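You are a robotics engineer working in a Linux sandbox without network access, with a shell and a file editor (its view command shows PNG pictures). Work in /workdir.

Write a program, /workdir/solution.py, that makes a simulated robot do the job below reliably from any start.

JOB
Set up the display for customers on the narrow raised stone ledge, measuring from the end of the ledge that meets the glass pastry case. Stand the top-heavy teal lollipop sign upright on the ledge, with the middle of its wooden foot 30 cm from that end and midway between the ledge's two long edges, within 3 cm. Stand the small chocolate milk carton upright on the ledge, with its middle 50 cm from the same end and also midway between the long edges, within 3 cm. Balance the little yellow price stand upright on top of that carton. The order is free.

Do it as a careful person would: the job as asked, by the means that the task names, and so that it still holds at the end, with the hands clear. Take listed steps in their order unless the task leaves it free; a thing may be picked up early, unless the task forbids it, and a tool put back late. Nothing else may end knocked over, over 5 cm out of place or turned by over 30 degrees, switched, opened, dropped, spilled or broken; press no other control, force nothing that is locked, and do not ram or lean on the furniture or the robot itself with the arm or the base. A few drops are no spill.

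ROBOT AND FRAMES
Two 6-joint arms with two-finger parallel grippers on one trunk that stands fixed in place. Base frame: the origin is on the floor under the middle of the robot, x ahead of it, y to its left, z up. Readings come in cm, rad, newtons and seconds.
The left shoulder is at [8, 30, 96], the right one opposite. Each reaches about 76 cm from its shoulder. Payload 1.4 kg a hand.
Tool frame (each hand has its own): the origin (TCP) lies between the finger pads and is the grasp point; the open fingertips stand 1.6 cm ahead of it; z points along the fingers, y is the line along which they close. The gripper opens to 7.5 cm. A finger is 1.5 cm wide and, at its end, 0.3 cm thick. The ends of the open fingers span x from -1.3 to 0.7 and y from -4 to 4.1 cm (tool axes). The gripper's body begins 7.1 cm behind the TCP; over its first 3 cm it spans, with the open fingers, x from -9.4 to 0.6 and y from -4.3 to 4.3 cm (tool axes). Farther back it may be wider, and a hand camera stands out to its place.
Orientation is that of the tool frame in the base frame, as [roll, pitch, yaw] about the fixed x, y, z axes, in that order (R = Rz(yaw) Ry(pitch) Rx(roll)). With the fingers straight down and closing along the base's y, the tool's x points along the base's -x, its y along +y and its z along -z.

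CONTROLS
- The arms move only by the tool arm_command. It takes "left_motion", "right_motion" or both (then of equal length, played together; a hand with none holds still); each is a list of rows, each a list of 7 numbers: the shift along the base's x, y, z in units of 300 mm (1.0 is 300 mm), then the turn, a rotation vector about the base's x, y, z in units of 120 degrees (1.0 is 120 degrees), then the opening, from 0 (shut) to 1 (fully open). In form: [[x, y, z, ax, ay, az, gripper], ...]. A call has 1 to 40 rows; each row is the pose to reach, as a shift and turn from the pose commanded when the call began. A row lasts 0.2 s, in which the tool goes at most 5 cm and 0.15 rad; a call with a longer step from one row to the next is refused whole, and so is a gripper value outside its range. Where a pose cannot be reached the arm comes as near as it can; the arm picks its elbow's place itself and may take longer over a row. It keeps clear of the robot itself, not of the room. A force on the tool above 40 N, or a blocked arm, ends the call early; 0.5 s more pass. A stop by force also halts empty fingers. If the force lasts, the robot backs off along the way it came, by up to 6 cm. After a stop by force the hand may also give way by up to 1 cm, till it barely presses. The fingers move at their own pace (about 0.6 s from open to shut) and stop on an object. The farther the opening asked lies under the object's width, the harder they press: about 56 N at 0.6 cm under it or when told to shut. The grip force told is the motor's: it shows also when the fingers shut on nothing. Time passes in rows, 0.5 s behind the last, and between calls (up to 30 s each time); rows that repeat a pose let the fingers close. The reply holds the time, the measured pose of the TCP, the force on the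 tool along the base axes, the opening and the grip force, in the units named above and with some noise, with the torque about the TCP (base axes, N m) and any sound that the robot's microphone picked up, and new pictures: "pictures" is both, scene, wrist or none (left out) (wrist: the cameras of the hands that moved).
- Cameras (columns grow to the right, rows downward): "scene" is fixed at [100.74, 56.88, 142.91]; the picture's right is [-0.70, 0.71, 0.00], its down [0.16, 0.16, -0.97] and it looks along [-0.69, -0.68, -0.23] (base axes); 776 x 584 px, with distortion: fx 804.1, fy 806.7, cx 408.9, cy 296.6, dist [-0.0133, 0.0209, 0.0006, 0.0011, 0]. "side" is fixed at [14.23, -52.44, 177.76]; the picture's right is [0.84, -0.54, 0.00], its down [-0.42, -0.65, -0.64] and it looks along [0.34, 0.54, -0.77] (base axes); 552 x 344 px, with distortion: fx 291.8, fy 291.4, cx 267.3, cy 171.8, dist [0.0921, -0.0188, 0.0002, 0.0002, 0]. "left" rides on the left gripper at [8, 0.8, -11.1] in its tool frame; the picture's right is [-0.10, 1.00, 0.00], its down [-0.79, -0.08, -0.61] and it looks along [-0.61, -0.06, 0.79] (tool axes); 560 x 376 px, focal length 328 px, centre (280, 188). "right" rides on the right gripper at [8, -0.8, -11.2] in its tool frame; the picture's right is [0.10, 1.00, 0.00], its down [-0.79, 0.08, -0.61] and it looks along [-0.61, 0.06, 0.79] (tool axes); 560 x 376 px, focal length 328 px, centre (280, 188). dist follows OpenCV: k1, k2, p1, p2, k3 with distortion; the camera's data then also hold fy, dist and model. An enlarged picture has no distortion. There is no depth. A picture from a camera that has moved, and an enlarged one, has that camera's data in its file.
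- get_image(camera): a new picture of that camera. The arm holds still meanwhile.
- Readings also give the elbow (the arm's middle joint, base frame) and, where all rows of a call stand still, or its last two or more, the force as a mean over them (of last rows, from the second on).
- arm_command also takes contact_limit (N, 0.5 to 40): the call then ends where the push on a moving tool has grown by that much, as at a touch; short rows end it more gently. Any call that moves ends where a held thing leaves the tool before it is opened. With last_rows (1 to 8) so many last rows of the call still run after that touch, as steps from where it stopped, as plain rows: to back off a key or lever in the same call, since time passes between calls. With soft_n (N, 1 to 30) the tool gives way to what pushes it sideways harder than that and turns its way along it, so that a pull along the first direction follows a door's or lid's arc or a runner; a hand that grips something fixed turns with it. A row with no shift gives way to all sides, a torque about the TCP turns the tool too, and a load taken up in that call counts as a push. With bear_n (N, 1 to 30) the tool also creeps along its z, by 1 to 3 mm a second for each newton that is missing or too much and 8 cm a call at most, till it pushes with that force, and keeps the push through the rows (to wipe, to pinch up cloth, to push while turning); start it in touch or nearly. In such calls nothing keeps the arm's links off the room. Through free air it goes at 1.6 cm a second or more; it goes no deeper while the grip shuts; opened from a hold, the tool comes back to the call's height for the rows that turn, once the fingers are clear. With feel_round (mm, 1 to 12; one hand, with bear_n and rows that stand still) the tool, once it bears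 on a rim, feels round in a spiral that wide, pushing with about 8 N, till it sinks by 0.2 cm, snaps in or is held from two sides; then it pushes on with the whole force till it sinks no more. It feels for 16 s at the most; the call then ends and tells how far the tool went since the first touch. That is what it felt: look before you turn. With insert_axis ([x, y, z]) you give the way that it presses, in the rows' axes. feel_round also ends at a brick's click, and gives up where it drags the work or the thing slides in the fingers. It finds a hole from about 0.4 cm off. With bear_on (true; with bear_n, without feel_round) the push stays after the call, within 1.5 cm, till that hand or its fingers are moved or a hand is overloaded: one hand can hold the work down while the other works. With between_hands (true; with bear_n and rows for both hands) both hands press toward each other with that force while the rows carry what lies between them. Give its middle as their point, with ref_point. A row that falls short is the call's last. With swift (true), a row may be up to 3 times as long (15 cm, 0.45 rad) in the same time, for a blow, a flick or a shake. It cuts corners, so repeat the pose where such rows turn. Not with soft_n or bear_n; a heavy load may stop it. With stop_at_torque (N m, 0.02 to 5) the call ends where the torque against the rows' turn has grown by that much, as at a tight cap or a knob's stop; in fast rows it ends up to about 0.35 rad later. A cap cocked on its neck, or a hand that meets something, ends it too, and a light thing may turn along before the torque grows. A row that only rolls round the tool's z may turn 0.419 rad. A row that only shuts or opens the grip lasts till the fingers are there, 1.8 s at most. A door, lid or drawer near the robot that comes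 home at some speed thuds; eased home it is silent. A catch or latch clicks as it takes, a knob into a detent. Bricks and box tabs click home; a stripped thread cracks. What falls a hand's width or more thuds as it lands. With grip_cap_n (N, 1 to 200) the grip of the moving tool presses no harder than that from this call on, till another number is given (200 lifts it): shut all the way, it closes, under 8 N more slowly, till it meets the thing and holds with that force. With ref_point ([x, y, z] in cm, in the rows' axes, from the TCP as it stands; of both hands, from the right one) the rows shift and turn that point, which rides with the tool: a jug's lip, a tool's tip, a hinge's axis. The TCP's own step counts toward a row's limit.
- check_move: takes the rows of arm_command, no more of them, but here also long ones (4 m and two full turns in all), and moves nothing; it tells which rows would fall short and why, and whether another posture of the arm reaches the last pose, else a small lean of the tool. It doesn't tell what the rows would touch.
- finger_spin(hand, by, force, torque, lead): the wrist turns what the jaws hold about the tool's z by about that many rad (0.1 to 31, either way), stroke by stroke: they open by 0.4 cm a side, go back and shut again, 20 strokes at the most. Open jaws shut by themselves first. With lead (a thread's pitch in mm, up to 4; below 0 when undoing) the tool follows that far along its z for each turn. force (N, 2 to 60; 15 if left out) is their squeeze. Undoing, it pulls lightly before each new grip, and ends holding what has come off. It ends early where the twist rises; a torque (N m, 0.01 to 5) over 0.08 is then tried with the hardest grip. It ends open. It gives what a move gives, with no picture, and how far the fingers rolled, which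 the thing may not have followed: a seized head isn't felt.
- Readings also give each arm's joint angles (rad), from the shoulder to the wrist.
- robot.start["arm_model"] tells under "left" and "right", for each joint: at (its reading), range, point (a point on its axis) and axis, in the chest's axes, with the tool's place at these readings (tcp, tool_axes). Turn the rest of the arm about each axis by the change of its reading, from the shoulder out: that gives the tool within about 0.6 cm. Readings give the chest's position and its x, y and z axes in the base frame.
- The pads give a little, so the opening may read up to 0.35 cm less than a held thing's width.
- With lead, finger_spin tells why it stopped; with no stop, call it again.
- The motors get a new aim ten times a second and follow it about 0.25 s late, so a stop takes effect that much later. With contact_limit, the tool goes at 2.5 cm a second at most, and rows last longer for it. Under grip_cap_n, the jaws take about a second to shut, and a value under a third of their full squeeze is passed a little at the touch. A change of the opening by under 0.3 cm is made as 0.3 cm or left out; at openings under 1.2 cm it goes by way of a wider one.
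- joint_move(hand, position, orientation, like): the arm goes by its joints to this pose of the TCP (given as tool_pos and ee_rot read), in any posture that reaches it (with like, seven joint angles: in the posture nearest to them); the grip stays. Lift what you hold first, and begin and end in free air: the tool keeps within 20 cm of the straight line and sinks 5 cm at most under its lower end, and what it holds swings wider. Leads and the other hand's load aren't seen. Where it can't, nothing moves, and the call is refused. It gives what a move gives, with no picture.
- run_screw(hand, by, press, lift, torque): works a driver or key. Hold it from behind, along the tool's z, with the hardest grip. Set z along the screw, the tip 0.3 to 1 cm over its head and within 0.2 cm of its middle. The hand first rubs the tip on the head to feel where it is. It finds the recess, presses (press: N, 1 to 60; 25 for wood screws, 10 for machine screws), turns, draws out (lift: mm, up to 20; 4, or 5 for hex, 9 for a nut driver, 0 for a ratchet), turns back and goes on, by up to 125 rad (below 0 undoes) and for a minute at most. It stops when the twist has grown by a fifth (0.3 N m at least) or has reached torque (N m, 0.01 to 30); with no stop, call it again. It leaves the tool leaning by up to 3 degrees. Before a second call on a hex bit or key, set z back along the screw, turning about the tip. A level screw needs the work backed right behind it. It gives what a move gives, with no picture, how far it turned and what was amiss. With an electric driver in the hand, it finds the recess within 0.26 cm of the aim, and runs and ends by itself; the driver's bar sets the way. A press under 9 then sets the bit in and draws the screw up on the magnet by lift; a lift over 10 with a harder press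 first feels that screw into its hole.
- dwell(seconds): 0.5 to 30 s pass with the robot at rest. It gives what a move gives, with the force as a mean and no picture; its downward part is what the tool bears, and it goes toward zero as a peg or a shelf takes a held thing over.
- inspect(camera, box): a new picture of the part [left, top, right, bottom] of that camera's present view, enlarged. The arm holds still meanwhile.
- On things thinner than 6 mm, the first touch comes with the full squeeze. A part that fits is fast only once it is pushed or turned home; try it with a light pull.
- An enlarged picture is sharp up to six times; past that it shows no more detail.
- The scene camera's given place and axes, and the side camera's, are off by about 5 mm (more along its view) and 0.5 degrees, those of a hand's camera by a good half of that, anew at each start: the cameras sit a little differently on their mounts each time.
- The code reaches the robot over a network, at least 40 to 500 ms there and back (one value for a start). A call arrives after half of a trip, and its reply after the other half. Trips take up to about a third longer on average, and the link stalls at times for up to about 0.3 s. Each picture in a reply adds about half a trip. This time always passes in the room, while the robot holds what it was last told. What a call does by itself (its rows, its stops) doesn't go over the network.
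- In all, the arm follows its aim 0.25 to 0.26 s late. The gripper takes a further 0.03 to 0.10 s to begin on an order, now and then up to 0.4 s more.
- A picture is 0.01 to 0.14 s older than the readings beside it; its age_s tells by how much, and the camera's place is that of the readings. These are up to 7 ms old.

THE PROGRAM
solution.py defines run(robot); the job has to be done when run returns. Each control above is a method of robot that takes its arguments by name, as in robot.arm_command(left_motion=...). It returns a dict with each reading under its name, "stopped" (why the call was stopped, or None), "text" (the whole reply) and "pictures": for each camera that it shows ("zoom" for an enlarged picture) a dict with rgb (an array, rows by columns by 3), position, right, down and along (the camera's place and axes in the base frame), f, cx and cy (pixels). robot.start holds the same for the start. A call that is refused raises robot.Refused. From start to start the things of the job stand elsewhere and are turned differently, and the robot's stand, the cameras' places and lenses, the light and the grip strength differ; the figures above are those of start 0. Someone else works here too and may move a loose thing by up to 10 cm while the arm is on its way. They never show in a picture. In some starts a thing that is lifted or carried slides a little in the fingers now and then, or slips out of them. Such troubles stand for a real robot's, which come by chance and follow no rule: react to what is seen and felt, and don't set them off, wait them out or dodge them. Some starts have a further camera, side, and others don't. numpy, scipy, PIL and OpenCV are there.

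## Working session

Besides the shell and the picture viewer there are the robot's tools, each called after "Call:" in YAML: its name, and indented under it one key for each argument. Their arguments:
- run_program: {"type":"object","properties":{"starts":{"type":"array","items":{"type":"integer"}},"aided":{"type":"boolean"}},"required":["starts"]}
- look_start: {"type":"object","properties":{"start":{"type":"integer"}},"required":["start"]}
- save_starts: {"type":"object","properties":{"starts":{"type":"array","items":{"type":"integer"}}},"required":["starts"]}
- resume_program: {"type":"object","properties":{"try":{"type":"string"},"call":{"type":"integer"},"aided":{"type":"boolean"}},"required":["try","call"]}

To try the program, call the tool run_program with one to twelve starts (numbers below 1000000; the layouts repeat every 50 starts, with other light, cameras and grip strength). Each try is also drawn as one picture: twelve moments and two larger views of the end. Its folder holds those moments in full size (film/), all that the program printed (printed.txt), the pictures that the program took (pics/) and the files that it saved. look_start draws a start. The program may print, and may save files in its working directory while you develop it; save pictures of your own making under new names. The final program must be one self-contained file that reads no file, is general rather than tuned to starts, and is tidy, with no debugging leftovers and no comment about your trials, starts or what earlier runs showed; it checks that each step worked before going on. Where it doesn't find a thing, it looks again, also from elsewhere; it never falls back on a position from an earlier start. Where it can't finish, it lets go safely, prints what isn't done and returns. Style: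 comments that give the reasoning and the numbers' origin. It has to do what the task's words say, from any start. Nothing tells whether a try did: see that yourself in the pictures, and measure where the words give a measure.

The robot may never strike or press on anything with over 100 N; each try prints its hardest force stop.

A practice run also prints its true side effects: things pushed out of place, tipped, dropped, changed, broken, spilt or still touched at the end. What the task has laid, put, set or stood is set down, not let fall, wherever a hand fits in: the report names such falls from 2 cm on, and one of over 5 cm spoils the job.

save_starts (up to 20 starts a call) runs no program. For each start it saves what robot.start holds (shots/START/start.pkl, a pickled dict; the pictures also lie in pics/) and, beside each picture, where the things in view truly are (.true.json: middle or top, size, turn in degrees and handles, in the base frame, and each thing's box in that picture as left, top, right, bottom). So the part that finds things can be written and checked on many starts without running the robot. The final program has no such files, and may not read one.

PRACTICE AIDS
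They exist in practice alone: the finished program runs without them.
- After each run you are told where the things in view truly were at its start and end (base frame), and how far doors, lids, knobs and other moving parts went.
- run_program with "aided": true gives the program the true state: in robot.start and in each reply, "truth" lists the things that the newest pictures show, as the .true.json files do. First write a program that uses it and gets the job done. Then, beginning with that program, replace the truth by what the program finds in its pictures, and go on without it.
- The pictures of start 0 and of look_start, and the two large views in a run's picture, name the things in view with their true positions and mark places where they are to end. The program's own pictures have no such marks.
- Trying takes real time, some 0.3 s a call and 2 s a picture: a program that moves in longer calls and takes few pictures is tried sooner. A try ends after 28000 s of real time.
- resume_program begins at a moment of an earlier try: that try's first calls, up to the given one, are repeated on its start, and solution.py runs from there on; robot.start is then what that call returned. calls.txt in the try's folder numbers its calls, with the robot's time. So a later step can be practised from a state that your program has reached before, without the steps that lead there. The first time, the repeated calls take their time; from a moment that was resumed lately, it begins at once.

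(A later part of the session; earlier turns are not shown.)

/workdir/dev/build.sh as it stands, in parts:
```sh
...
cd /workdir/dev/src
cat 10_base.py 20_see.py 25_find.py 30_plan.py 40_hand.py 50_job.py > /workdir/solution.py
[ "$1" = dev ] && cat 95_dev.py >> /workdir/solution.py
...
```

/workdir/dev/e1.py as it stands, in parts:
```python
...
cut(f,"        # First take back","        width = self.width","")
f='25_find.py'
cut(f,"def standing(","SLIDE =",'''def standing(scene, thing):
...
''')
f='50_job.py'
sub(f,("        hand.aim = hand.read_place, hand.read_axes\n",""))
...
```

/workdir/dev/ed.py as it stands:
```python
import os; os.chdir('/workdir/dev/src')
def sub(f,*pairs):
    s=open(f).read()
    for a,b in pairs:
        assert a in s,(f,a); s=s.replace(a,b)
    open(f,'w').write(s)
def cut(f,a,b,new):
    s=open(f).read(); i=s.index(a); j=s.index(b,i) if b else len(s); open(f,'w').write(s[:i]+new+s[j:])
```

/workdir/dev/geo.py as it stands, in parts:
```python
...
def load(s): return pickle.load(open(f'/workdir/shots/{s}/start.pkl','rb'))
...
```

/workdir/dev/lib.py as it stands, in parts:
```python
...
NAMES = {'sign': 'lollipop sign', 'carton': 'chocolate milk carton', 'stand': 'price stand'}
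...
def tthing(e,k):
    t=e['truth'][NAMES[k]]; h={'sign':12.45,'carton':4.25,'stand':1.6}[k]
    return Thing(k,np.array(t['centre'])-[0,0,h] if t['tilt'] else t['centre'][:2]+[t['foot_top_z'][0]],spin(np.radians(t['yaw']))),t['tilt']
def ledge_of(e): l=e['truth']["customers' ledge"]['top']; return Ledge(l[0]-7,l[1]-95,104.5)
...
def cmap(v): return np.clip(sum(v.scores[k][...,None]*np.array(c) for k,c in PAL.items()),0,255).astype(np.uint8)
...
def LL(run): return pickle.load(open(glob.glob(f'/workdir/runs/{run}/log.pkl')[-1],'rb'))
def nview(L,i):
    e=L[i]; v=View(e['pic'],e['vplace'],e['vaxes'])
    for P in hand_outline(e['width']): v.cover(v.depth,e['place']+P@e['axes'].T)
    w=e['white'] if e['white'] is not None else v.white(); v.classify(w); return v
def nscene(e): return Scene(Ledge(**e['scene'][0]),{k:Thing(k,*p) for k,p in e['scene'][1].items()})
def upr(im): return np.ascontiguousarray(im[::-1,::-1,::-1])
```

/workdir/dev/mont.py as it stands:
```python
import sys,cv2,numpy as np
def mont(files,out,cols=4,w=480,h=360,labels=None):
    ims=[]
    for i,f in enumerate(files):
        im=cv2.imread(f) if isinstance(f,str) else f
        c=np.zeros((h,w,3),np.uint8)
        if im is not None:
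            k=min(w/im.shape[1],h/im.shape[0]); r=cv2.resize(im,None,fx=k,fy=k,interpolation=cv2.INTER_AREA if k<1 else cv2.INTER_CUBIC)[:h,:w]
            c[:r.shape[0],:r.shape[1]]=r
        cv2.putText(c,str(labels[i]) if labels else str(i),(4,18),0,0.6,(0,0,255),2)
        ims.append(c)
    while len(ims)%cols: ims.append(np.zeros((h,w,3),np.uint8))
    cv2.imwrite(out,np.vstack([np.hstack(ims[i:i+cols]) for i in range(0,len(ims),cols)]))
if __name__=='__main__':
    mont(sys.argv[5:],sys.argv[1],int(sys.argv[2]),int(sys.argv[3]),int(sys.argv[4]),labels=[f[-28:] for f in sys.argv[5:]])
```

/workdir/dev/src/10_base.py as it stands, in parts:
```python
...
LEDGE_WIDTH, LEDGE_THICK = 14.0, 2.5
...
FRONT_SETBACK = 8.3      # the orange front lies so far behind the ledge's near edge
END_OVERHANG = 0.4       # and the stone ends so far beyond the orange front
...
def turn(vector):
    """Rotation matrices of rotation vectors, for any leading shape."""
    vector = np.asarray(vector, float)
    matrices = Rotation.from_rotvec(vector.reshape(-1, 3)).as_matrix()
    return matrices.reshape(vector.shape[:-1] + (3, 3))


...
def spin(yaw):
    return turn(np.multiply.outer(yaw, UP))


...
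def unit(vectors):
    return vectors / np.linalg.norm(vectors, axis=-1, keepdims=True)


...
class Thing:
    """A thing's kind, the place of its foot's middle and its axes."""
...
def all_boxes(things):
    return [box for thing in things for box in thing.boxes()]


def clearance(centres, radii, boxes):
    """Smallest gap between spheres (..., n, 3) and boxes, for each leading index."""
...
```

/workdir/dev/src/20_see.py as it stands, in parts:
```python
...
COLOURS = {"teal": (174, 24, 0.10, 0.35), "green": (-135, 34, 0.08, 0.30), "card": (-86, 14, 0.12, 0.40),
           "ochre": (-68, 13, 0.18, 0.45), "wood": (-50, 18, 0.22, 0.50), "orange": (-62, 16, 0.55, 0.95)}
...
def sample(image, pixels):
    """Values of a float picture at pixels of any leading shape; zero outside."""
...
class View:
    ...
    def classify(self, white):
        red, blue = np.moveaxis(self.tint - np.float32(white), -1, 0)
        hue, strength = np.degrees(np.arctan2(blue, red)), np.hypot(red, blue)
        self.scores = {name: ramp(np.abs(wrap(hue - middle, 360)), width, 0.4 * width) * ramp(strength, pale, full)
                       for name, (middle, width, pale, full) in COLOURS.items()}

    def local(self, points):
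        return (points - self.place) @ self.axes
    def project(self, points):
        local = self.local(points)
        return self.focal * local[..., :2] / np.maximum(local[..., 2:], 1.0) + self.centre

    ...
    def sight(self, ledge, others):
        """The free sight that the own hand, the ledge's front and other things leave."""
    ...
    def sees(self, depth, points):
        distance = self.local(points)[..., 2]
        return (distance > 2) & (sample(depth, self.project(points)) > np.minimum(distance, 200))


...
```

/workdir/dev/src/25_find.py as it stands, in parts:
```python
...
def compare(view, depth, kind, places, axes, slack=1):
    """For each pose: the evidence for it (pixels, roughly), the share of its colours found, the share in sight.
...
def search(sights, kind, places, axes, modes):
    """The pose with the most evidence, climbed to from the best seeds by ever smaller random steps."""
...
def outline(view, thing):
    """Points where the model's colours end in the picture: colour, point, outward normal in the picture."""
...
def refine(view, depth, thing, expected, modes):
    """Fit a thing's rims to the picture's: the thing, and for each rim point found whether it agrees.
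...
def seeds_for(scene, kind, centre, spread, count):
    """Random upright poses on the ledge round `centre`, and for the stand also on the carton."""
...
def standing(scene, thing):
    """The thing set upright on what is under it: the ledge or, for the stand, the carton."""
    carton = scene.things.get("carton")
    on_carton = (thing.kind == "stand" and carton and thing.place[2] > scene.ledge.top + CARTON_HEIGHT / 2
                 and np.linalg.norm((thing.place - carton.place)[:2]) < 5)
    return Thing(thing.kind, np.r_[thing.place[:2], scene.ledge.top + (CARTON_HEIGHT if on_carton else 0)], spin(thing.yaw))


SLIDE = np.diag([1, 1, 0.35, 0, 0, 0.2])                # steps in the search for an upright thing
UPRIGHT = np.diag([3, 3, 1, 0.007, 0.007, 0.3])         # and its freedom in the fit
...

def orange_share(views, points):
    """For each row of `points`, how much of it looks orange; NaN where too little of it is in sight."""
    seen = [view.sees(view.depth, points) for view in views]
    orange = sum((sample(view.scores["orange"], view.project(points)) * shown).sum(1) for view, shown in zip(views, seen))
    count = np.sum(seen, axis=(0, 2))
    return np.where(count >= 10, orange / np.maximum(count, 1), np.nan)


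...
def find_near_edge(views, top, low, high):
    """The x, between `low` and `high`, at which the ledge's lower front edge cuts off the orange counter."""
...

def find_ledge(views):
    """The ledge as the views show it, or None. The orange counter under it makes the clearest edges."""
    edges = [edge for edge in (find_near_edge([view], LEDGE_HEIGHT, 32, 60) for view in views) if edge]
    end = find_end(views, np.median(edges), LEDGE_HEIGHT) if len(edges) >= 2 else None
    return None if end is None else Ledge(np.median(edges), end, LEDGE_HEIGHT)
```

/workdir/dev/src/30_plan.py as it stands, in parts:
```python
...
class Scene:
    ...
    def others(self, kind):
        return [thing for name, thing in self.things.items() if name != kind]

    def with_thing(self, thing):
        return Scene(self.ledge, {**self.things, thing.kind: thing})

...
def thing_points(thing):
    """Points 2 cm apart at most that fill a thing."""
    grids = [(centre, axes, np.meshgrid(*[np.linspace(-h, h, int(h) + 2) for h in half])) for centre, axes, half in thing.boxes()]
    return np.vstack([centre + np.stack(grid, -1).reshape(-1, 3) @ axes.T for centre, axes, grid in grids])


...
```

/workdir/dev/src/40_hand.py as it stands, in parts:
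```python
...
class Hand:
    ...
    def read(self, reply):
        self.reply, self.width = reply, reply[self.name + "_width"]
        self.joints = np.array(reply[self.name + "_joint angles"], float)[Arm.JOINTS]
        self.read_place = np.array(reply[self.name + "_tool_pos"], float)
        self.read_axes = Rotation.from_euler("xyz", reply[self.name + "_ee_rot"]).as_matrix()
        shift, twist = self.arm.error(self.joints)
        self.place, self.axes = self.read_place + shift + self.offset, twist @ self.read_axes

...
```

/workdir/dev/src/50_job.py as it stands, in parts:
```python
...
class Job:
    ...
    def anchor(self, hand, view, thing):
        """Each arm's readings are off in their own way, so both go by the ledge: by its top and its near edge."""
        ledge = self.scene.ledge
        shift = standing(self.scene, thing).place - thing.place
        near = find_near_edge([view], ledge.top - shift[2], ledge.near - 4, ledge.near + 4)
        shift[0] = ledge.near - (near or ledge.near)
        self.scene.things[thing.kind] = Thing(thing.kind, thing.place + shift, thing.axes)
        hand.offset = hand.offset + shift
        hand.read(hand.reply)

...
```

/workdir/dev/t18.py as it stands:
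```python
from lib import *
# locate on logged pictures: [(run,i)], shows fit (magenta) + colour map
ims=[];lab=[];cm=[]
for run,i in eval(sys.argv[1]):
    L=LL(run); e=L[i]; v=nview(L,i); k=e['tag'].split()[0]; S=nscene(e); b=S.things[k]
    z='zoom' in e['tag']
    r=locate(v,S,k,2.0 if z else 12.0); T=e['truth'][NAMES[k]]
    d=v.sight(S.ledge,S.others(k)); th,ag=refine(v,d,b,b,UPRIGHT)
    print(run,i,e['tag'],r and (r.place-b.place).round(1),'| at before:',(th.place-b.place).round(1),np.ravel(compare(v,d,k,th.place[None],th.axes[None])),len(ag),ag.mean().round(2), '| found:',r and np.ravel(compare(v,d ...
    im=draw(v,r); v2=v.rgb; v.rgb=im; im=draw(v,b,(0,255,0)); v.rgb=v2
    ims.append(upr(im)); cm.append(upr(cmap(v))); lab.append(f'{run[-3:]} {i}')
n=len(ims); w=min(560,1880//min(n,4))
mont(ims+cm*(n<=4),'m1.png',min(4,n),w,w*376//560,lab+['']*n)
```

View /workdir/dev/m1.png

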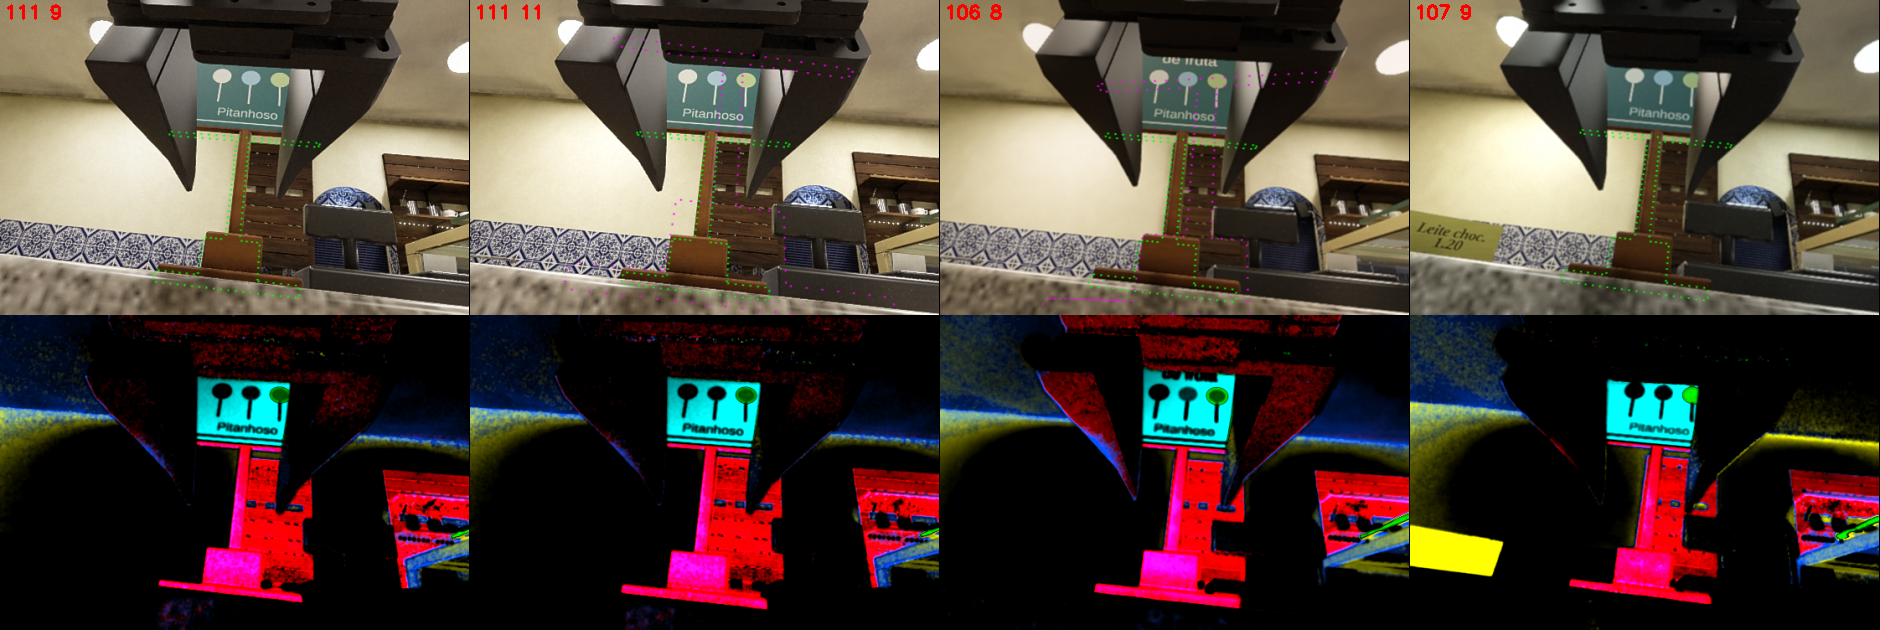

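```bash
cd /workdir/dev; python3 t18.py "[('014_start110',22),('014_start110',23),('014_start108',46),('014_start108',50),('014_start105',32),('014_start104',20),('014_start108',35),('014_start107',17)]"
```

```text
014_start110 22 stand look None | at before: [0. 0. 0.] [-39.49   0.05   0.96] 0 nan | found: None
014_start110 23 stand look zoom None | at before: [-0.2 -0.3 -0. ] [-34.23   0.1    0.96] 1 1.0 | found: None
014_start108 46 stand look None | at before: [-0.1 -0.1  0. ] [-26.18   0.28   0.98] 1 1.0 | found: None
014_start108 50 stand look [ 3.5 -0.  -8.3] | at before: [0. 0. 0.] [-16.27   0.     0.93] 0 nan | found: [85.11  0.63  0.44]
014_start105 32 stand look [ 2.2 -1.8 -0.3] | at before: [ 0.  -0.4  0. ] [91.66  0.83  0.98] 22 0.95 | found: [93.48  0.88  0.95]
014_start104 20 stand look None | at before: [-0.3  0.4  0. ] [57.44  0.72  0.99] 19 0.95 | found: None
014_start108 35 stand look None | at before: [-0.2  0.2 -0.1] [-2004.09     0.02     1.  ] 3 1.0 | found: None
014_start107 17 carton look [ 2.9  0.3 -0.2] | at before: [ 2.3 -0.4 -0.2] [-2700.17     0.29     1.  ] 69 0.49 | found: [2764.58    0.66    1.  ]/workdir/dev/t18.py:9: RuntimeWarning: Mean of empty slice.
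  print(run,i,e['tag'],r and (r.place-b.place).round(1),'| at before:',(th.place-b.place).round(1),np.ravel(compare(v,d,k,th.place[None],th.axes[None])),len(ag),ag.mean().round(2), '| found:',r and np.ravel(compare(v,d,k,r.place[None],r.axes[None])))
numpy/_core/_methods.py:144: RuntimeWarning: invalid value encountered in scalar divide
  ret = ret.dtype.type(ret / rcount)
```

View /workdir/dev/m1.png

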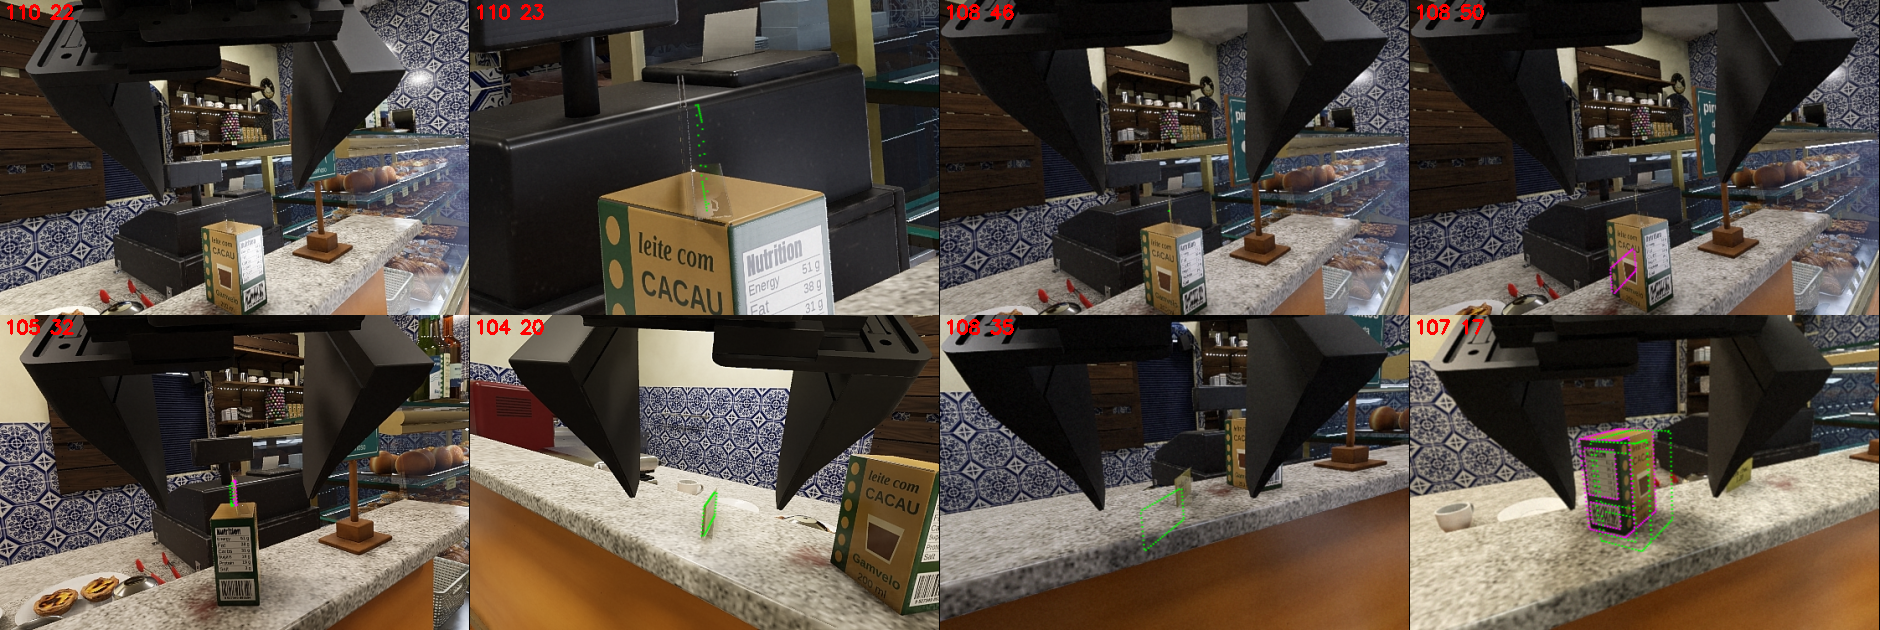

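```bash
cd /workdir/dev; sed -n 1,28p ../runs/014_start107/dev.txt | cut -c1-130; cat > t19.py <<'E'
from lib import *
# near-edge on logged pictures
ims=[];lab=[]
for run,i in eval(sys.argv[1]):
    L=LL(run); e=L[i]; v=nview(L,i); S=nscene(e); G=S.ledge
    n=find_near_edge([v],G.top,G.near-4,G.near+4); print(run,i,n and round(n-G.near,1))
    im=v.rgb.copy(); c=cmap(v)
    for x,col in ((G.near,(0,255,0)),):
        for p in v.project(np.c_[np.full(90,x),v.place[1]+np.arange(-45,45),np.full(90,G.top-2.5)]):
            for I in (im,c): cv2.circle(I,tuple(np.clip(p,-1e4,1e4).astype(int)),1,col,-1)
    ims+= [upr(im),upr(c)]; lab+=[f'{run[-3:]} {i}','']
mont(ims,'m1.png',4,470,316,lab)
E
python3 t19.py "[('014_start107',15),('014_start107',25),('014_start109',4),('014_start110',16)]"
```

```text
survey 4 (0.3,0.7) (1.0,0.1,0.0)1 (0.3,0.0,0.0)-0 (0.0,-0.1,0.0)-7
  look#4-4 ca l (0.3,-0.7,0.0)1 off (-0.5,0.0,0.3)  [52.1,25.6,108.7] y126 t0
  look#5-6 st l (-0.3,-0.5,0.0)-0 off (-0.6,0.0,-0.1)  [53.9,10.0,106.1] y-69 t0
  look#7-7 si l (0.3,-0.1,0.0)0 off (-0.6,0.0,0.4) noedge [51.7,-4.8,116.9] y-90 t0
  look#8-8 si r (0.5,-0.1,0.0)0 off (-0.8,0.0,0.3)  [51.7,-4.8,116.9] y-90 t0
sign r c0.1 w1.0 az0>0 dip11 up2.5 t46
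  pre#9 None [51.7,-4.8,116.9] y-90 t0
  APPROACH ABANDONED
  look#10-10 si r (0.4,-0.5,0.0)-0 off (-1.0,0.0,0.3)  [51.7,-4.8,116.9] y-90 t0
sign r c0.1 w1.0 az-0>-0 dip11 up2.5 t57
  pre#11 (-0.3,0.2,0.6) [51.7,-4.8,116.9] y-90 t0
  grip 0.87 39.6 True
  held#12 w0.87 [51.7,-4.8,119.7] y-90 t1 (0.4,-0.8,-0.4)-0  fit (-0.1,-0.9,0.4)0 t1 
  held#13 w0.87 [51.0,-17.4,120.6] y-90 t1 (0.4,-0.3,-0.5)-1  fit (0.3,-0.3,0.4)-1 t3 
  down 1.35 1.21 0.93 0.55 0.16 -0.12 -0.51 -0.56 -0.56 -0.54 True 0.87
  look#14-14 si r (0.4,-0.3,0.0)-1 off (-0.9,0.0,0.4)  [51.0,-17.8,116.9] y-89 t0
  look#15-16 st l (2.3,-0.7,0.0)-0 off (2.3,0.0,0.0)  [53.9,10.0,106.1] y-69 t0
    #17 carton look: carton (2.9,0.3,-0.2) (3.1,-0.4,-0.1)1
  look#17-17 ca l (0.2,-0.4,0.0)1 off (-0.7,0.0,0.2)  [52.1,25.6,108.7] y126 t0
    #18 stand look: stand (-3.0,0.1,0.2) (-0.6,-0.6,0.2)-0
  look#18-19 st l (-0.0,-0.6,0.0)-0 off (-0.1,0.0,0.1)  [53.9,10.0,106.1] y-69 t0
stand* l c3.7 w0.2 az-59>-40 dip37 up2.5 t126
  pre#20 (-0.2,-0.0,0.3) [53.9,10.0,106.1] y-69 t0
  grip 0.15 8.9 True
  held#21 w0.15 [53.9,10.3,109.4] y-59 t0 (-0.1,-0.9,-0.6)-0   
  held#22 w0.15 [54.0,10.3,108.1] y-40 t1 (0.0,-1.0,-0.5)-0   
  down 1.57 1.34 0.84 0.41 0.1 -0.2 -0.49 -0.48 -0.46 -0.45 True 0.15
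  look#23-24 st l (-0.1,-0.5,0.0)0 off (-0.6,0.0,-0.2)  [53.9,10.3,106.1] y-40 t0
014_start107 15 -2.8
014_start107 25 None
014_start109 4 None
014_start110 16 None
```

View /workdir/dev/m1.png

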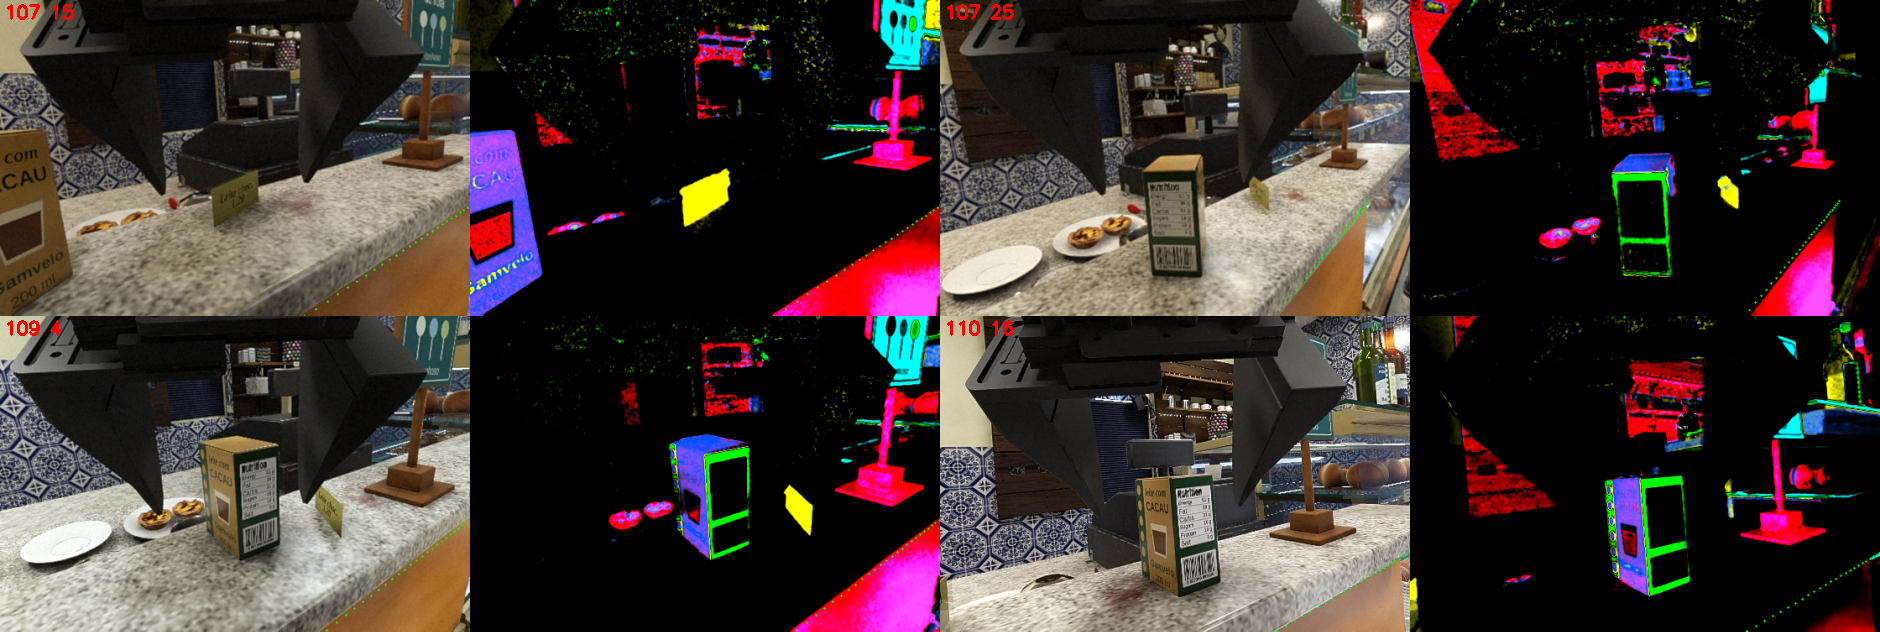

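```bash
cd /workdir/dev; cat > e2.py <<'E'
from ed import *
sub('20_see.py',("                       for name, (middle, width, pale, full) in COLOURS.items()}\n",
"                       for name, (middle, width, pale, full) in COLOURS.items()}\n        self.warmth = np.clip(strength * np.cos(np.radians(hue - COLOURS[\"orange\"][0])), -0.1, 0.9)\n"))
cut('25_find.py',"def orange_share","def find_ledge",'''def warmth_of(views, points):
    """For each row of `points`, how far its colour lies from the granite's towards orange; NaN if it is out of sight."""
    seen = [view.sees(view.depth, points) for view in views]
    total = sum((sample(view.warmth, view.project(points)) * shown).sum(1) for view, shown in zip(views, seen))
    count = np.sum(seen, axis=(0, 2))
    return np.where(count >= 10, total / np.maximum(count, 1), np.nan)


def step_in(places, warmth, lasting):
    """Where `warmth` steps up most sharply to stay up for `lasting` places, or None. These lie 1 mm apart."""
    rises = np.nan_to_num([min(np.mean(warmth[i + 3:i + 9]), np.mean(warmth[i + 3:i + 3 + lasting])) - np.mean(warmth[i - 8:i - 2])
                           for i in range(8, len(warmth) - 9)])
    if rises.max() < 0.1:       # even where gloss pales it most, the orange lies 0.15 from the granite
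        return None
    round_best = slice(rises.argmax(), rises.argmax() + 17)
    slope = np.maximum(np.nan_to_num(np.gradient(warmth)), 0)[round_best] ** 2
    return np.average(places[round_best], weights=slope)


def find_near_edge(view, top, low, high):
    """The x, between `low` and `high`, at which the ledge's lower front edge cuts off the orange counter."""
    across, along = np.arange(high, low, -0.1), view.place[1] + np.arange(-45, 45, 0.5)
    points = np.stack(np.broadcast_arrays(across[:, None], along, top - LEDGE_THICK), -1)
    return step_in(across, warmth_of([view], points), 6)


def find_end(views, near, top):
    """The y of the ledge's end, from where the orange counter begins beside the pastry case."""
    along = np.arange(-90, -20, 0.1)
    points = np.stack(np.broadcast_arrays(near + FRONT_SETBACK, along[:, None], top - np.arange(8.5, 16, 0.25)), -1)
    start = step_in(along, warmth_of(views, points), 80)       # pastries are orange too, but not for 8 cm on end
    return None if start is None else start - END_OVERHANG


''')
sub('25_find.py',("find_near_edge([view], LEDGE","find_near_edge(view, LEDGE"))
sub('50_job.py',("find_near_edge([view], ledge","find_near_edge(view, ledge"))
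E
cp src/25_find.py old/25_c4b.py; python3 e2.py; cat > t20.py <<'E'
from lib import *
import warnings; warnings.simplefilter('ignore')
G={}; 
for f in ('10_base','20_see'): exec(open(f'src/{f}.py').read(),G)
exec(open('old/25_c4b.py').read(),G)
R=[]
for f in sorted(glob.glob('/workdir/runs/01[014]_*/log.pkl')):
    run=f.split('/')[-2]; L=LL(run); T=ledge_of(L[-1]) if "customers' ledge" in L[-1]['truth'] else None
    V=[nview(L,i) for i in range(4)]; a=G['find_ledge'](V); b=find_ledge(V)
    o=f'{run} old {a.near-T.near:.1f} {a.end-T.end:.1f} new '+(f'{b.near-T.near:.1f} {b.end-T.end:.1f}' if b else 'None')+' |'
    for i,e in enumerate(L):
        if e['tag'].endswith('look'):
            v=nview(L,i); S=nscene(e).ledge; a=G['find_near_edge']([v],S.top,S.near-4,S.near+4); b=find_near_edge(v,S.top,S.near-4,S.near+4)
            R.append((np.nan if a is None else a-S.near,np.nan if b is None else b-S.near))
            if b is None or abs(b-S.near)>1.3 or (a and abs(a-b)>.4): o+=f' #{i}{e["tag"][:2]} {R[-1][0]:.1f}/{R[-1][1]:.1f}'
    print(o,flush=True)
R=np.array(R); print(len(R),np.isnan(R).sum(0),np.nanmean(R[:,1]-R[:,0]),np.nanmedian(np.abs(R),0))
E
python3 t20.py
```

```text
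010_start100 old 0.5 -0.2 new 0.6 -0.3 | #6ca nan/nan #17ca nan/nan
010_start101 old 0.2 0.3 new 0.3 0.2 | #4st -1.6/-1.5 #6st nan/-3.0 #16ca nan/nan #17si nan/nan #18si nan/nan #23si 1.7/1.8 #28ca nan/nan #32ca nan/nan #34st nan/nan #39st nan/nan #41ca nan/nan #46st nan/-1.4 #49ca nan/nan #52ca nan/nan #54si -1.6/-1.6 #55ca nan/nan #65st nan/nan #68si nan/2.3
011_start100 old 0.5 -0.2 new 0.6 -0.4 |
011_start101 old 0.4 0.4 new 0.5 0.3 | #4ca -1.5/-1.4 #19ca nan/nan
011_start102 old -0.3 0.4 new -0.1 0.3 | #37st nan/-3.5 #43ca -0.7/0.3
011_start103 old -0.2 -0.1 new -0.1 -0.2 |
014_start104 old 1.0 -0.1 new 1.1 -0.2 | #27st nan/nan
014_start105 old 1.2 0.1 new 1.4 -0.1 | #36st nan/-3.0
014_start106 old 0.0 -0.4 new 0.1 -0.5 | #42st nan/-3.0 #44ca -1.3/-0.1
014_start107 old 0.3 0.7 new 0.5 0.6 | #15st -2.8/0.1 #17ca 2.8/2.8 #30st nan/nan
014_start108 old -0.1 -0.3 new 0.1 -0.5 | #48st nan/nan #52st nan/nan
014_start109 old 0.1 -0.0 new 0.5 -0.2 |
014_start110 old -0.3 -0.7 new -0.1 -0.8 | #26st nan/nan
014_start111 old 0.1 0.6 new 0.2 0.5 |
253 [63 20] 0.07043790063695698 [0.2  0.23]
```

```bash
cd /workdir/dev; cat > t21.py <<'E'
from lib import *
import warnings; warnings.simplefilter('ignore')
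from multiprocessing import Pool
# candidate fits (near / wide) with features, as logged and with a wrong `before`
def cands(view,scene,kind,reach):
    before, depth = scene.things[kind], view.sight(scene.ledge, scene.others(kind)); out=[]
    nearby = np.random.default_rng(4).normal(size=(400, 6)) @ SLIDE
    for seeds in ((before.place + nearby[:, :3], turn(nearby[:, 3:]) @ before.axes), seeds_for(scene, kind, before.place, [min(reach, 8), reach, 1.0], int(400 + 200 * reach))):
        rough = search([(view, depth)], kind, *seeds, SLIDE)
        th, ag = refine(view, depth, rough, standing(scene, rough), UPRIGHT)
        ev,found,seen=np.ravel(compare(view, depth, kind, th.place[None], th.axes[None]))
        pts=outline(view,th)[1]; n=view.sees(depth,pts).sum() if len(pts) else 0
        out.append(dict(place=th.place,yaw=th.yaw,ev=ev,found=found,seen=seen,nr=len(ag),ag=int(ag.sum()),n=int(n),gap=float(clearance(thing_points(th),0.,all_boxes([o for o in scene.others(kind) if abs(o.place[2]-th.place[2])<4]))),
            facing=abs(unit(th.place - view.place) @ th.axes[:, 1]),dz=th.place[2]-standing(scene,th).place[2]))
    return out
def job(f):
    run=f.split('/')[-2]; L=LL(run); R=[]; rng=np.random.default_rng(0); npre=0
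    for i,e in enumerate(L):
        t=e['tag'].split()
        if len(t)!=2 or t[1] not in('look','pre') or NAMES[t[0]] not in e['truth']: continue
        if run.endswith('111') and i>16: break
        k=t[0]; T,tilt=tthing(e,k)
        if tilt>3 or T.place[2]<100: continue
        if t[1]=='look' and rng.random()<.5: continue
        v=nview(L,i); S=nscene(e); b=S.things[k]
        for mode in (0,1):
            S2=S
            if mode:
                a=rng.random()*6.28; d=rng.uniform(3,9)*np.array([np.cos(a)*.5,np.sin(a),0]); S2=S.with_thing(Thing(k,b.place+d,spin(b.yaw+rng.normal()*.2)))
            R.append(dict(run=run,i=i,tag=e['tag'],mode=mode,T=T.place,Ty=T.yaw,before=S2.things[k].place,c=cands(v,S2,k,12.)))
    return R
if __name__=='__main__':
    R=sum(Pool(2).map(job,[f for f in sorted(glob.glob('/workdir/runs/01[14]_*/log.pkl'))],1),[]); pickle.dump(R,open('t21.pkl','wb')); print(len(R))
E
time OMP_NUM_THREADS=1 python3 t21.py
```

```text
366
real	1m45.657s
user	3m15.837s
sys	0m5.911s
```

```bash
cd /workdir/dev; cat > t22.py <<'E'
import pickle,numpy as np
np.set_printoptions(suppress=True,linewidth=200,precision=2)
R=pickle.load(open('t21.pkl','rb'))
for tag in sorted({r['tag'] for r in R}):
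    rows={0:[],1:[]}
    for r in R:
        if r['tag']!=tag: continue
        for c in r['c']:
            err=np.linalg.norm(c['place']-r['T']); good=err<(3 if tag[:2]=='st' else 2.3)
            there=c['ev']>0 and c['found']>.5 and c['seen']>.1 and c['nr']>=10 and c['ag']/c['nr']>.4
            if good or there: rows[int(good)].append([c['found'],c['seen'],c['ag']/max(c['nr'],1),c['ag']/max(c['n'],1),c['ag'],c['dz'],c['facing'],min(c['gap'],9),there])
    print(tag,len(rows[1]),len(rows[0]),'  found seen ag/nr ag/n ag dz facing gap there')
    print('  good',*np.percentile(rows[1],[0,5,25,50],axis=0),sep='\n    ')
    if rows[0]: print('  bad',*np.array(sorted(rows[0],key=lambda x:-x[3]))[:9],sep='\n    ')
E
python3 t22.py
```

```text
carton look 147 1   found seen ag/nr ag/n ag dz facing gap there
  good
    [ 0.57  0.9   0.62  0.46 97.   -0.7   0.    0.49  1.  ]
    [  0.58   0.97   0.64   0.51 113.    -0.55   0.02   2.65   1.  ]
    [  0.69   1.     0.7    0.54 136.5   -0.23   0.17   4.84   1.  ]
    [  0.76   1.     0.75   0.59 146.    -0.03   0.43   9.     1.  ]
  bad
    [ 0.55  0.47  0.66  0.4  46.    0.31  0.34  6.86  1.  ]
carton pre 66 0   found seen ag/nr ag/n ag dz facing gap there
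  good
    [ 0.65  0.72  0.77  0.53 64.   -0.28  0.02  2.76  1.  ]
    [ 0.67  0.72  0.8   0.58 80.25 -0.27  0.04  3.12  1.  ]
    [ 0.84  0.77  0.82  0.76 92.25 -0.08  0.05  4.32  1.  ]
    [  0.91   0.97   0.87   0.84 100.     0.03   0.08   9.     1.  ]
sign look 156 0   found seen ag/nr ag/n ag dz facing gap there
  good
    [ 0.82  0.57  0.38  0.25 39.   -0.55  0.74  7.05  0.  ]
    [  0.91   0.58   0.82   0.8  107.    -0.39   0.78   7.13   1.  ]
    [  0.94   0.6    0.87   0.84 112.    -0.06   0.81   9.     1.  ]
    [  0.95   0.62   0.9    0.87 117.    -0.01   0.83   9.     1.  ]
sign pre 68 14   found seen ag/nr ag/n ag dz facing gap there
  good
    [ 0.77  0.53  0.57  0.45 45.   -0.34  1.    6.57  1.  ]
    [ 0.79  0.55  0.64  0.47 47.35 -0.28  1.    7.22  1.  ]
    [ 0.81  0.64  0.7   0.52 52.    0.11  1.    9.    1.  ]
    [ 0.82  0.65  0.73  0.55 55.    0.17  1.    9.    1.  ]
  bad
    [ 0.66  0.33  0.93  0.27 14.   -1.4   0.98  9.    1.  ]
    [ 0.66  0.38  0.93  0.25 14.   -1.17  0.99  9.    1.  ]
    [ 0.61  0.38  0.87  0.24 13.   -1.1   0.98  9.    1.  ]
    [ 0.68  0.56  0.94  0.23 16.   -0.33  0.99  9.    1.  ]
    [ 0.58  0.56  1.    0.18 13.   -0.31  0.99  9.    1.  ]
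    [ 0.67  0.55  0.86  0.16 12.   -0.34  1.    9.    1.  ]
    [ 0.72  0.55  0.69  0.15 11.   -0.29  0.99  9.    1.  ]
    [ 0.69  0.57  1.    0.15 11.   -0.43  0.95  9.    1.  ]
    [ 0.51  0.55  0.9   0.15  9.   -0.41  1.    9.    1.  ]
stand look 168 3   found seen ag/nr ag/n ag dz facing gap there
  good
    [ 0.    0.08  0.    0.    0.   -0.24  0.    3.14  0.  ]
    [ 0.78  0.98  0.8   0.79 39.   -0.1   0.29  3.57  1.  ]
    [ 0.94  1.    0.87  0.85 46.    0.03  0.44  5.06  1.  ]
    [ 0.99  1.    0.93  0.9  48.    0.17  0.5   9.    1.  ]
  bad
    [ 0.66  0.21  0.64  0.47  7.    0.11  0.41 -0.25  1.  ]
    [ 0.76  0.45  0.47  0.3   7.    0.21  0.31 -0.44  1.  ]
    [ 0.53  0.99  0.62  0.3   8.   -0.44  0.04  9.    1.  ]
stand pre 56 7   found seen ag/nr ag/n ag dz facing gap there
  good
    [ 0.38  0.96  0.59  0.2   8.   -0.37  0.03  0.88  0.  ]
    [ 0.53  0.99  0.67  0.37 18.   -0.34  0.03  3.34  1.  ]
    [ 0.88  1.    0.82  0.76 34.75 -0.14  0.05  4.24  1.  ]
    [ 0.94  1.    0.88  0.84 43.   -0.01  0.11  7.23  1.  ]
  bad
    [ 0.53  0.99  0.91  0.84 21.   -0.13  0.02  9.    1.  ]
    [ 0.88  1.    0.67  0.76 31.   -0.33  0.04  9.    1.  ]
    [ 0.56  1.    0.8   0.62 28.    1.25  0.03  8.7   1.  ]
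    [ 0.75  1.    0.7   0.58 21.    0.26  0.03  9.    1.  ]
    [ 0.78  1.    0.8   0.5  24.    0.08  0.05  8.84  1.  ]
    [ 0.57  1.    0.66  0.47 25.    0.58  0.08  2.75  1.  ]
    [ 0.57  0.98  0.46  0.45 21.    0.76  0.03  6.5   1.  ]
```

```bash
cd /workdir/dev; sed -n 17,60p ../runs/014_start108/dev.txt | cut -c1-130;  grep -h -A1 '^stand' ../runs/01[14]_*/dev.txt | grep pre | cut -c1-30 | tr -d '\n'
```

```text
  held#16 w3.98 [52.6,26.6,112.1] y-171 t1 (-0.4,0.1,-0.2)1 SLID (-0.0,-0.0,-3.0) tilt 0 fit (0.0,0.2,-0.2)2 t2 
  down 1.97 2.08 1.7 1.64 True 3.98
  look#17-17 ca l (-0.2,0.5,0.0)-0 off (-0.6,0.0,-0.4)  [56.1,26.8,108.7] y-169 t0
  look#18-19 st l (0.2,1.0,0.0)-0 off (-0.6,0.0,-0.6)  [55.4,-0.6,106.1] y139 t0
  look#20-20 ca l (-0.1,0.4,0.0)-1 off (-0.5,0.0,-0.3)  [56.1,26.8,108.7] y-169 t0
carton l c0.2 w4.0 az10>0 dip10 up6.2 t128
  pre#21 (0.0,-0.2,-0.3) [56.1,26.8,108.7] y-169 t0
  grip 4.0 11.8 True
  held#22 w3.98 [53.0,27.1,111.0] y-170 t1 (-0.3,0.1,-0.2)0 SLID (0.1,-0.0,-4.4) tilt 2 fit (0.0,0.1,-0.2)1 t2 
  down 2.14 1.58 1.22 0.96 0.51 0.14 -0.08 -0.1 -0.12 -0.11 True 3.98
  look#23-23 ca l (-0.1,0.6,0.0)-0 off (-0.5,0.0,-0.3)  [56.6,26.8,108.7] y-170 t0
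  look#24-25 st l (0.2,1.0,0.0)-0 off (-0.6,0.0,-0.5)  [55.4,-0.6,106.1] y139 t0
  look#26-26 ca l (0.1,1.2,0.0)13 off (-0.8,0.0,-0.1)  [56.6,26.8,108.7] y-170 t0
carton l c0.3 w4.0 az23>0 dip10 up6.2 t179
  pre#27 (-0.9,-0.9,-0.1) [56.6,26.8,108.7] y-170 t0
  grip 4.08 11.5 True
  held#28 w4.0 [53.3,27.4,114.6] y-159 t3 (0.3,0.4,0.2)2  fit (-0.3,0.2,-0.1)1 t3 
  held#29 w4.0 [52.6,-9.6,115.2] y180 t8 (0.6,0.6,0.9)0  fit (0.3,0.6,0.2)-1 t8 
  down 1.98 1.27 1.2 1.2 1.18 1.17 True 4.0
  look#30-30 ca l (0.0,0.7,0.0)0 off (-0.8,0.0,-0.5) noedge [55.8,-9.8,108.7] y179 t0
  look#31-32 st l (0.3,1.2,0.0)-0 off (-0.7,0.0,-0.6)  [55.4,-0.6,106.1] y139 t0
stand l c1.0 w0.2 az-41>-40 dip14 up11.0 t227
  pre#33 (-8.9,-0.8,-0.0) [55.4,-0.6,106.1] y139 t0
  APPROACH ABANDONED
  look#34-34 ca l (-0.1,0.5,0.0)-0 off (-0.7,0.0,-0.3) noedge [55.8,-9.8,108.7] y179 t0
    #35 stand look: stand None None
    #36 stand look: stand (7.1,-5.2,0.3) (0.1,1.2,0.3)-0
  look#35-38 st l (0.3,0.9,0.0)-0 off (-0.5,0.0,-0.5)  [55.4,-0.6,106.1] y139 t0
stand l c1.0 w0.2 az-41>-40 dip14 up11.0 t238
  pre#39 (-1.6,-2.3,0.3) [55.4,-0.6,106.1] y139 t0
  APPROACH ABANDONED
  look#40-40 ca l (0.1,0.6,0.0)-0 off (-0.5,0.0,-0.4) noedge [55.8,-9.8,108.7] y179 t0
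    #41 stand look: stand (2.6,0.8,0.2) (0.2,1.1,0.2)-0
  look#41-42 st l (0.3,1.1,0.0)-0 off (-0.6,0.0,-0.5)  [55.4,-0.6,106.1] y139 t0
stand l c1.3 w0.2 az-41>-40 dip14 up11.0 t247
  pre#43 None [55.4,-0.6,106.1] y139 t0
  grip 0.16 10.2 True
  held#44 w0.16 [52.5,-0.6,117.2] y138 t1 (0.2,1.0,-0.2)1   
  held#45 w0.16 [52.4,-10.3,118.3] y139 t1 (0.2,1.1,-0.1)1   
  down 1.67 0.54 0.21 0.03 0.0 -0.02 0.15 True 0.16
    #46 stand look: stand None None
    #50 stand look: stand (3.5,-0.0,-8.3) (3.6,1.4,-8.3)-23
    #51 stand look: stand None None
  look#46-53 st l (-0.0,1.3,0.0)0 off (-0.6,0.0,-0.3) noedge [55.5,-10.5,114.6] y139 t0
  pre#14 (-0.0,0.2,-0.0) [51.1  pre#34 (2.0,0.0,0.2) [51.8,-  pre#30 (1.8,-0.7,0.2) [58.8,  pre#32 (-0.1,-0.3,-0.0) [54.  pre#48 (-0.1,0.2,-0.1) [51.5  pre#29 (-0.7,-0.1,-0.3) [45.  pre#24 (0.5,-0.3,-0.2) [51.0  pre#15 (-2.0,1.2,0.1) [53.4,  pre#27 (0.2,-0.0,0.2) [53.6,  pre#39 (-1.2,-0.1,-0.1) [51.  pre#20 (-0.2,-0.0,0.3) [53.9  pre#32 (-0.9,0.3,0.3) [53.9,  pre#33 (-8.9,-0.8,-0.0) [55.  pre#39 (-1.6,-2.3,0.3) [55.4  pre#43 None [55.4,-0.6,106.1  pre#22 (-0.1,-0.0,-0.1) [50.  pre#19 (-0.2,0.4,0.8) [57.5,
```

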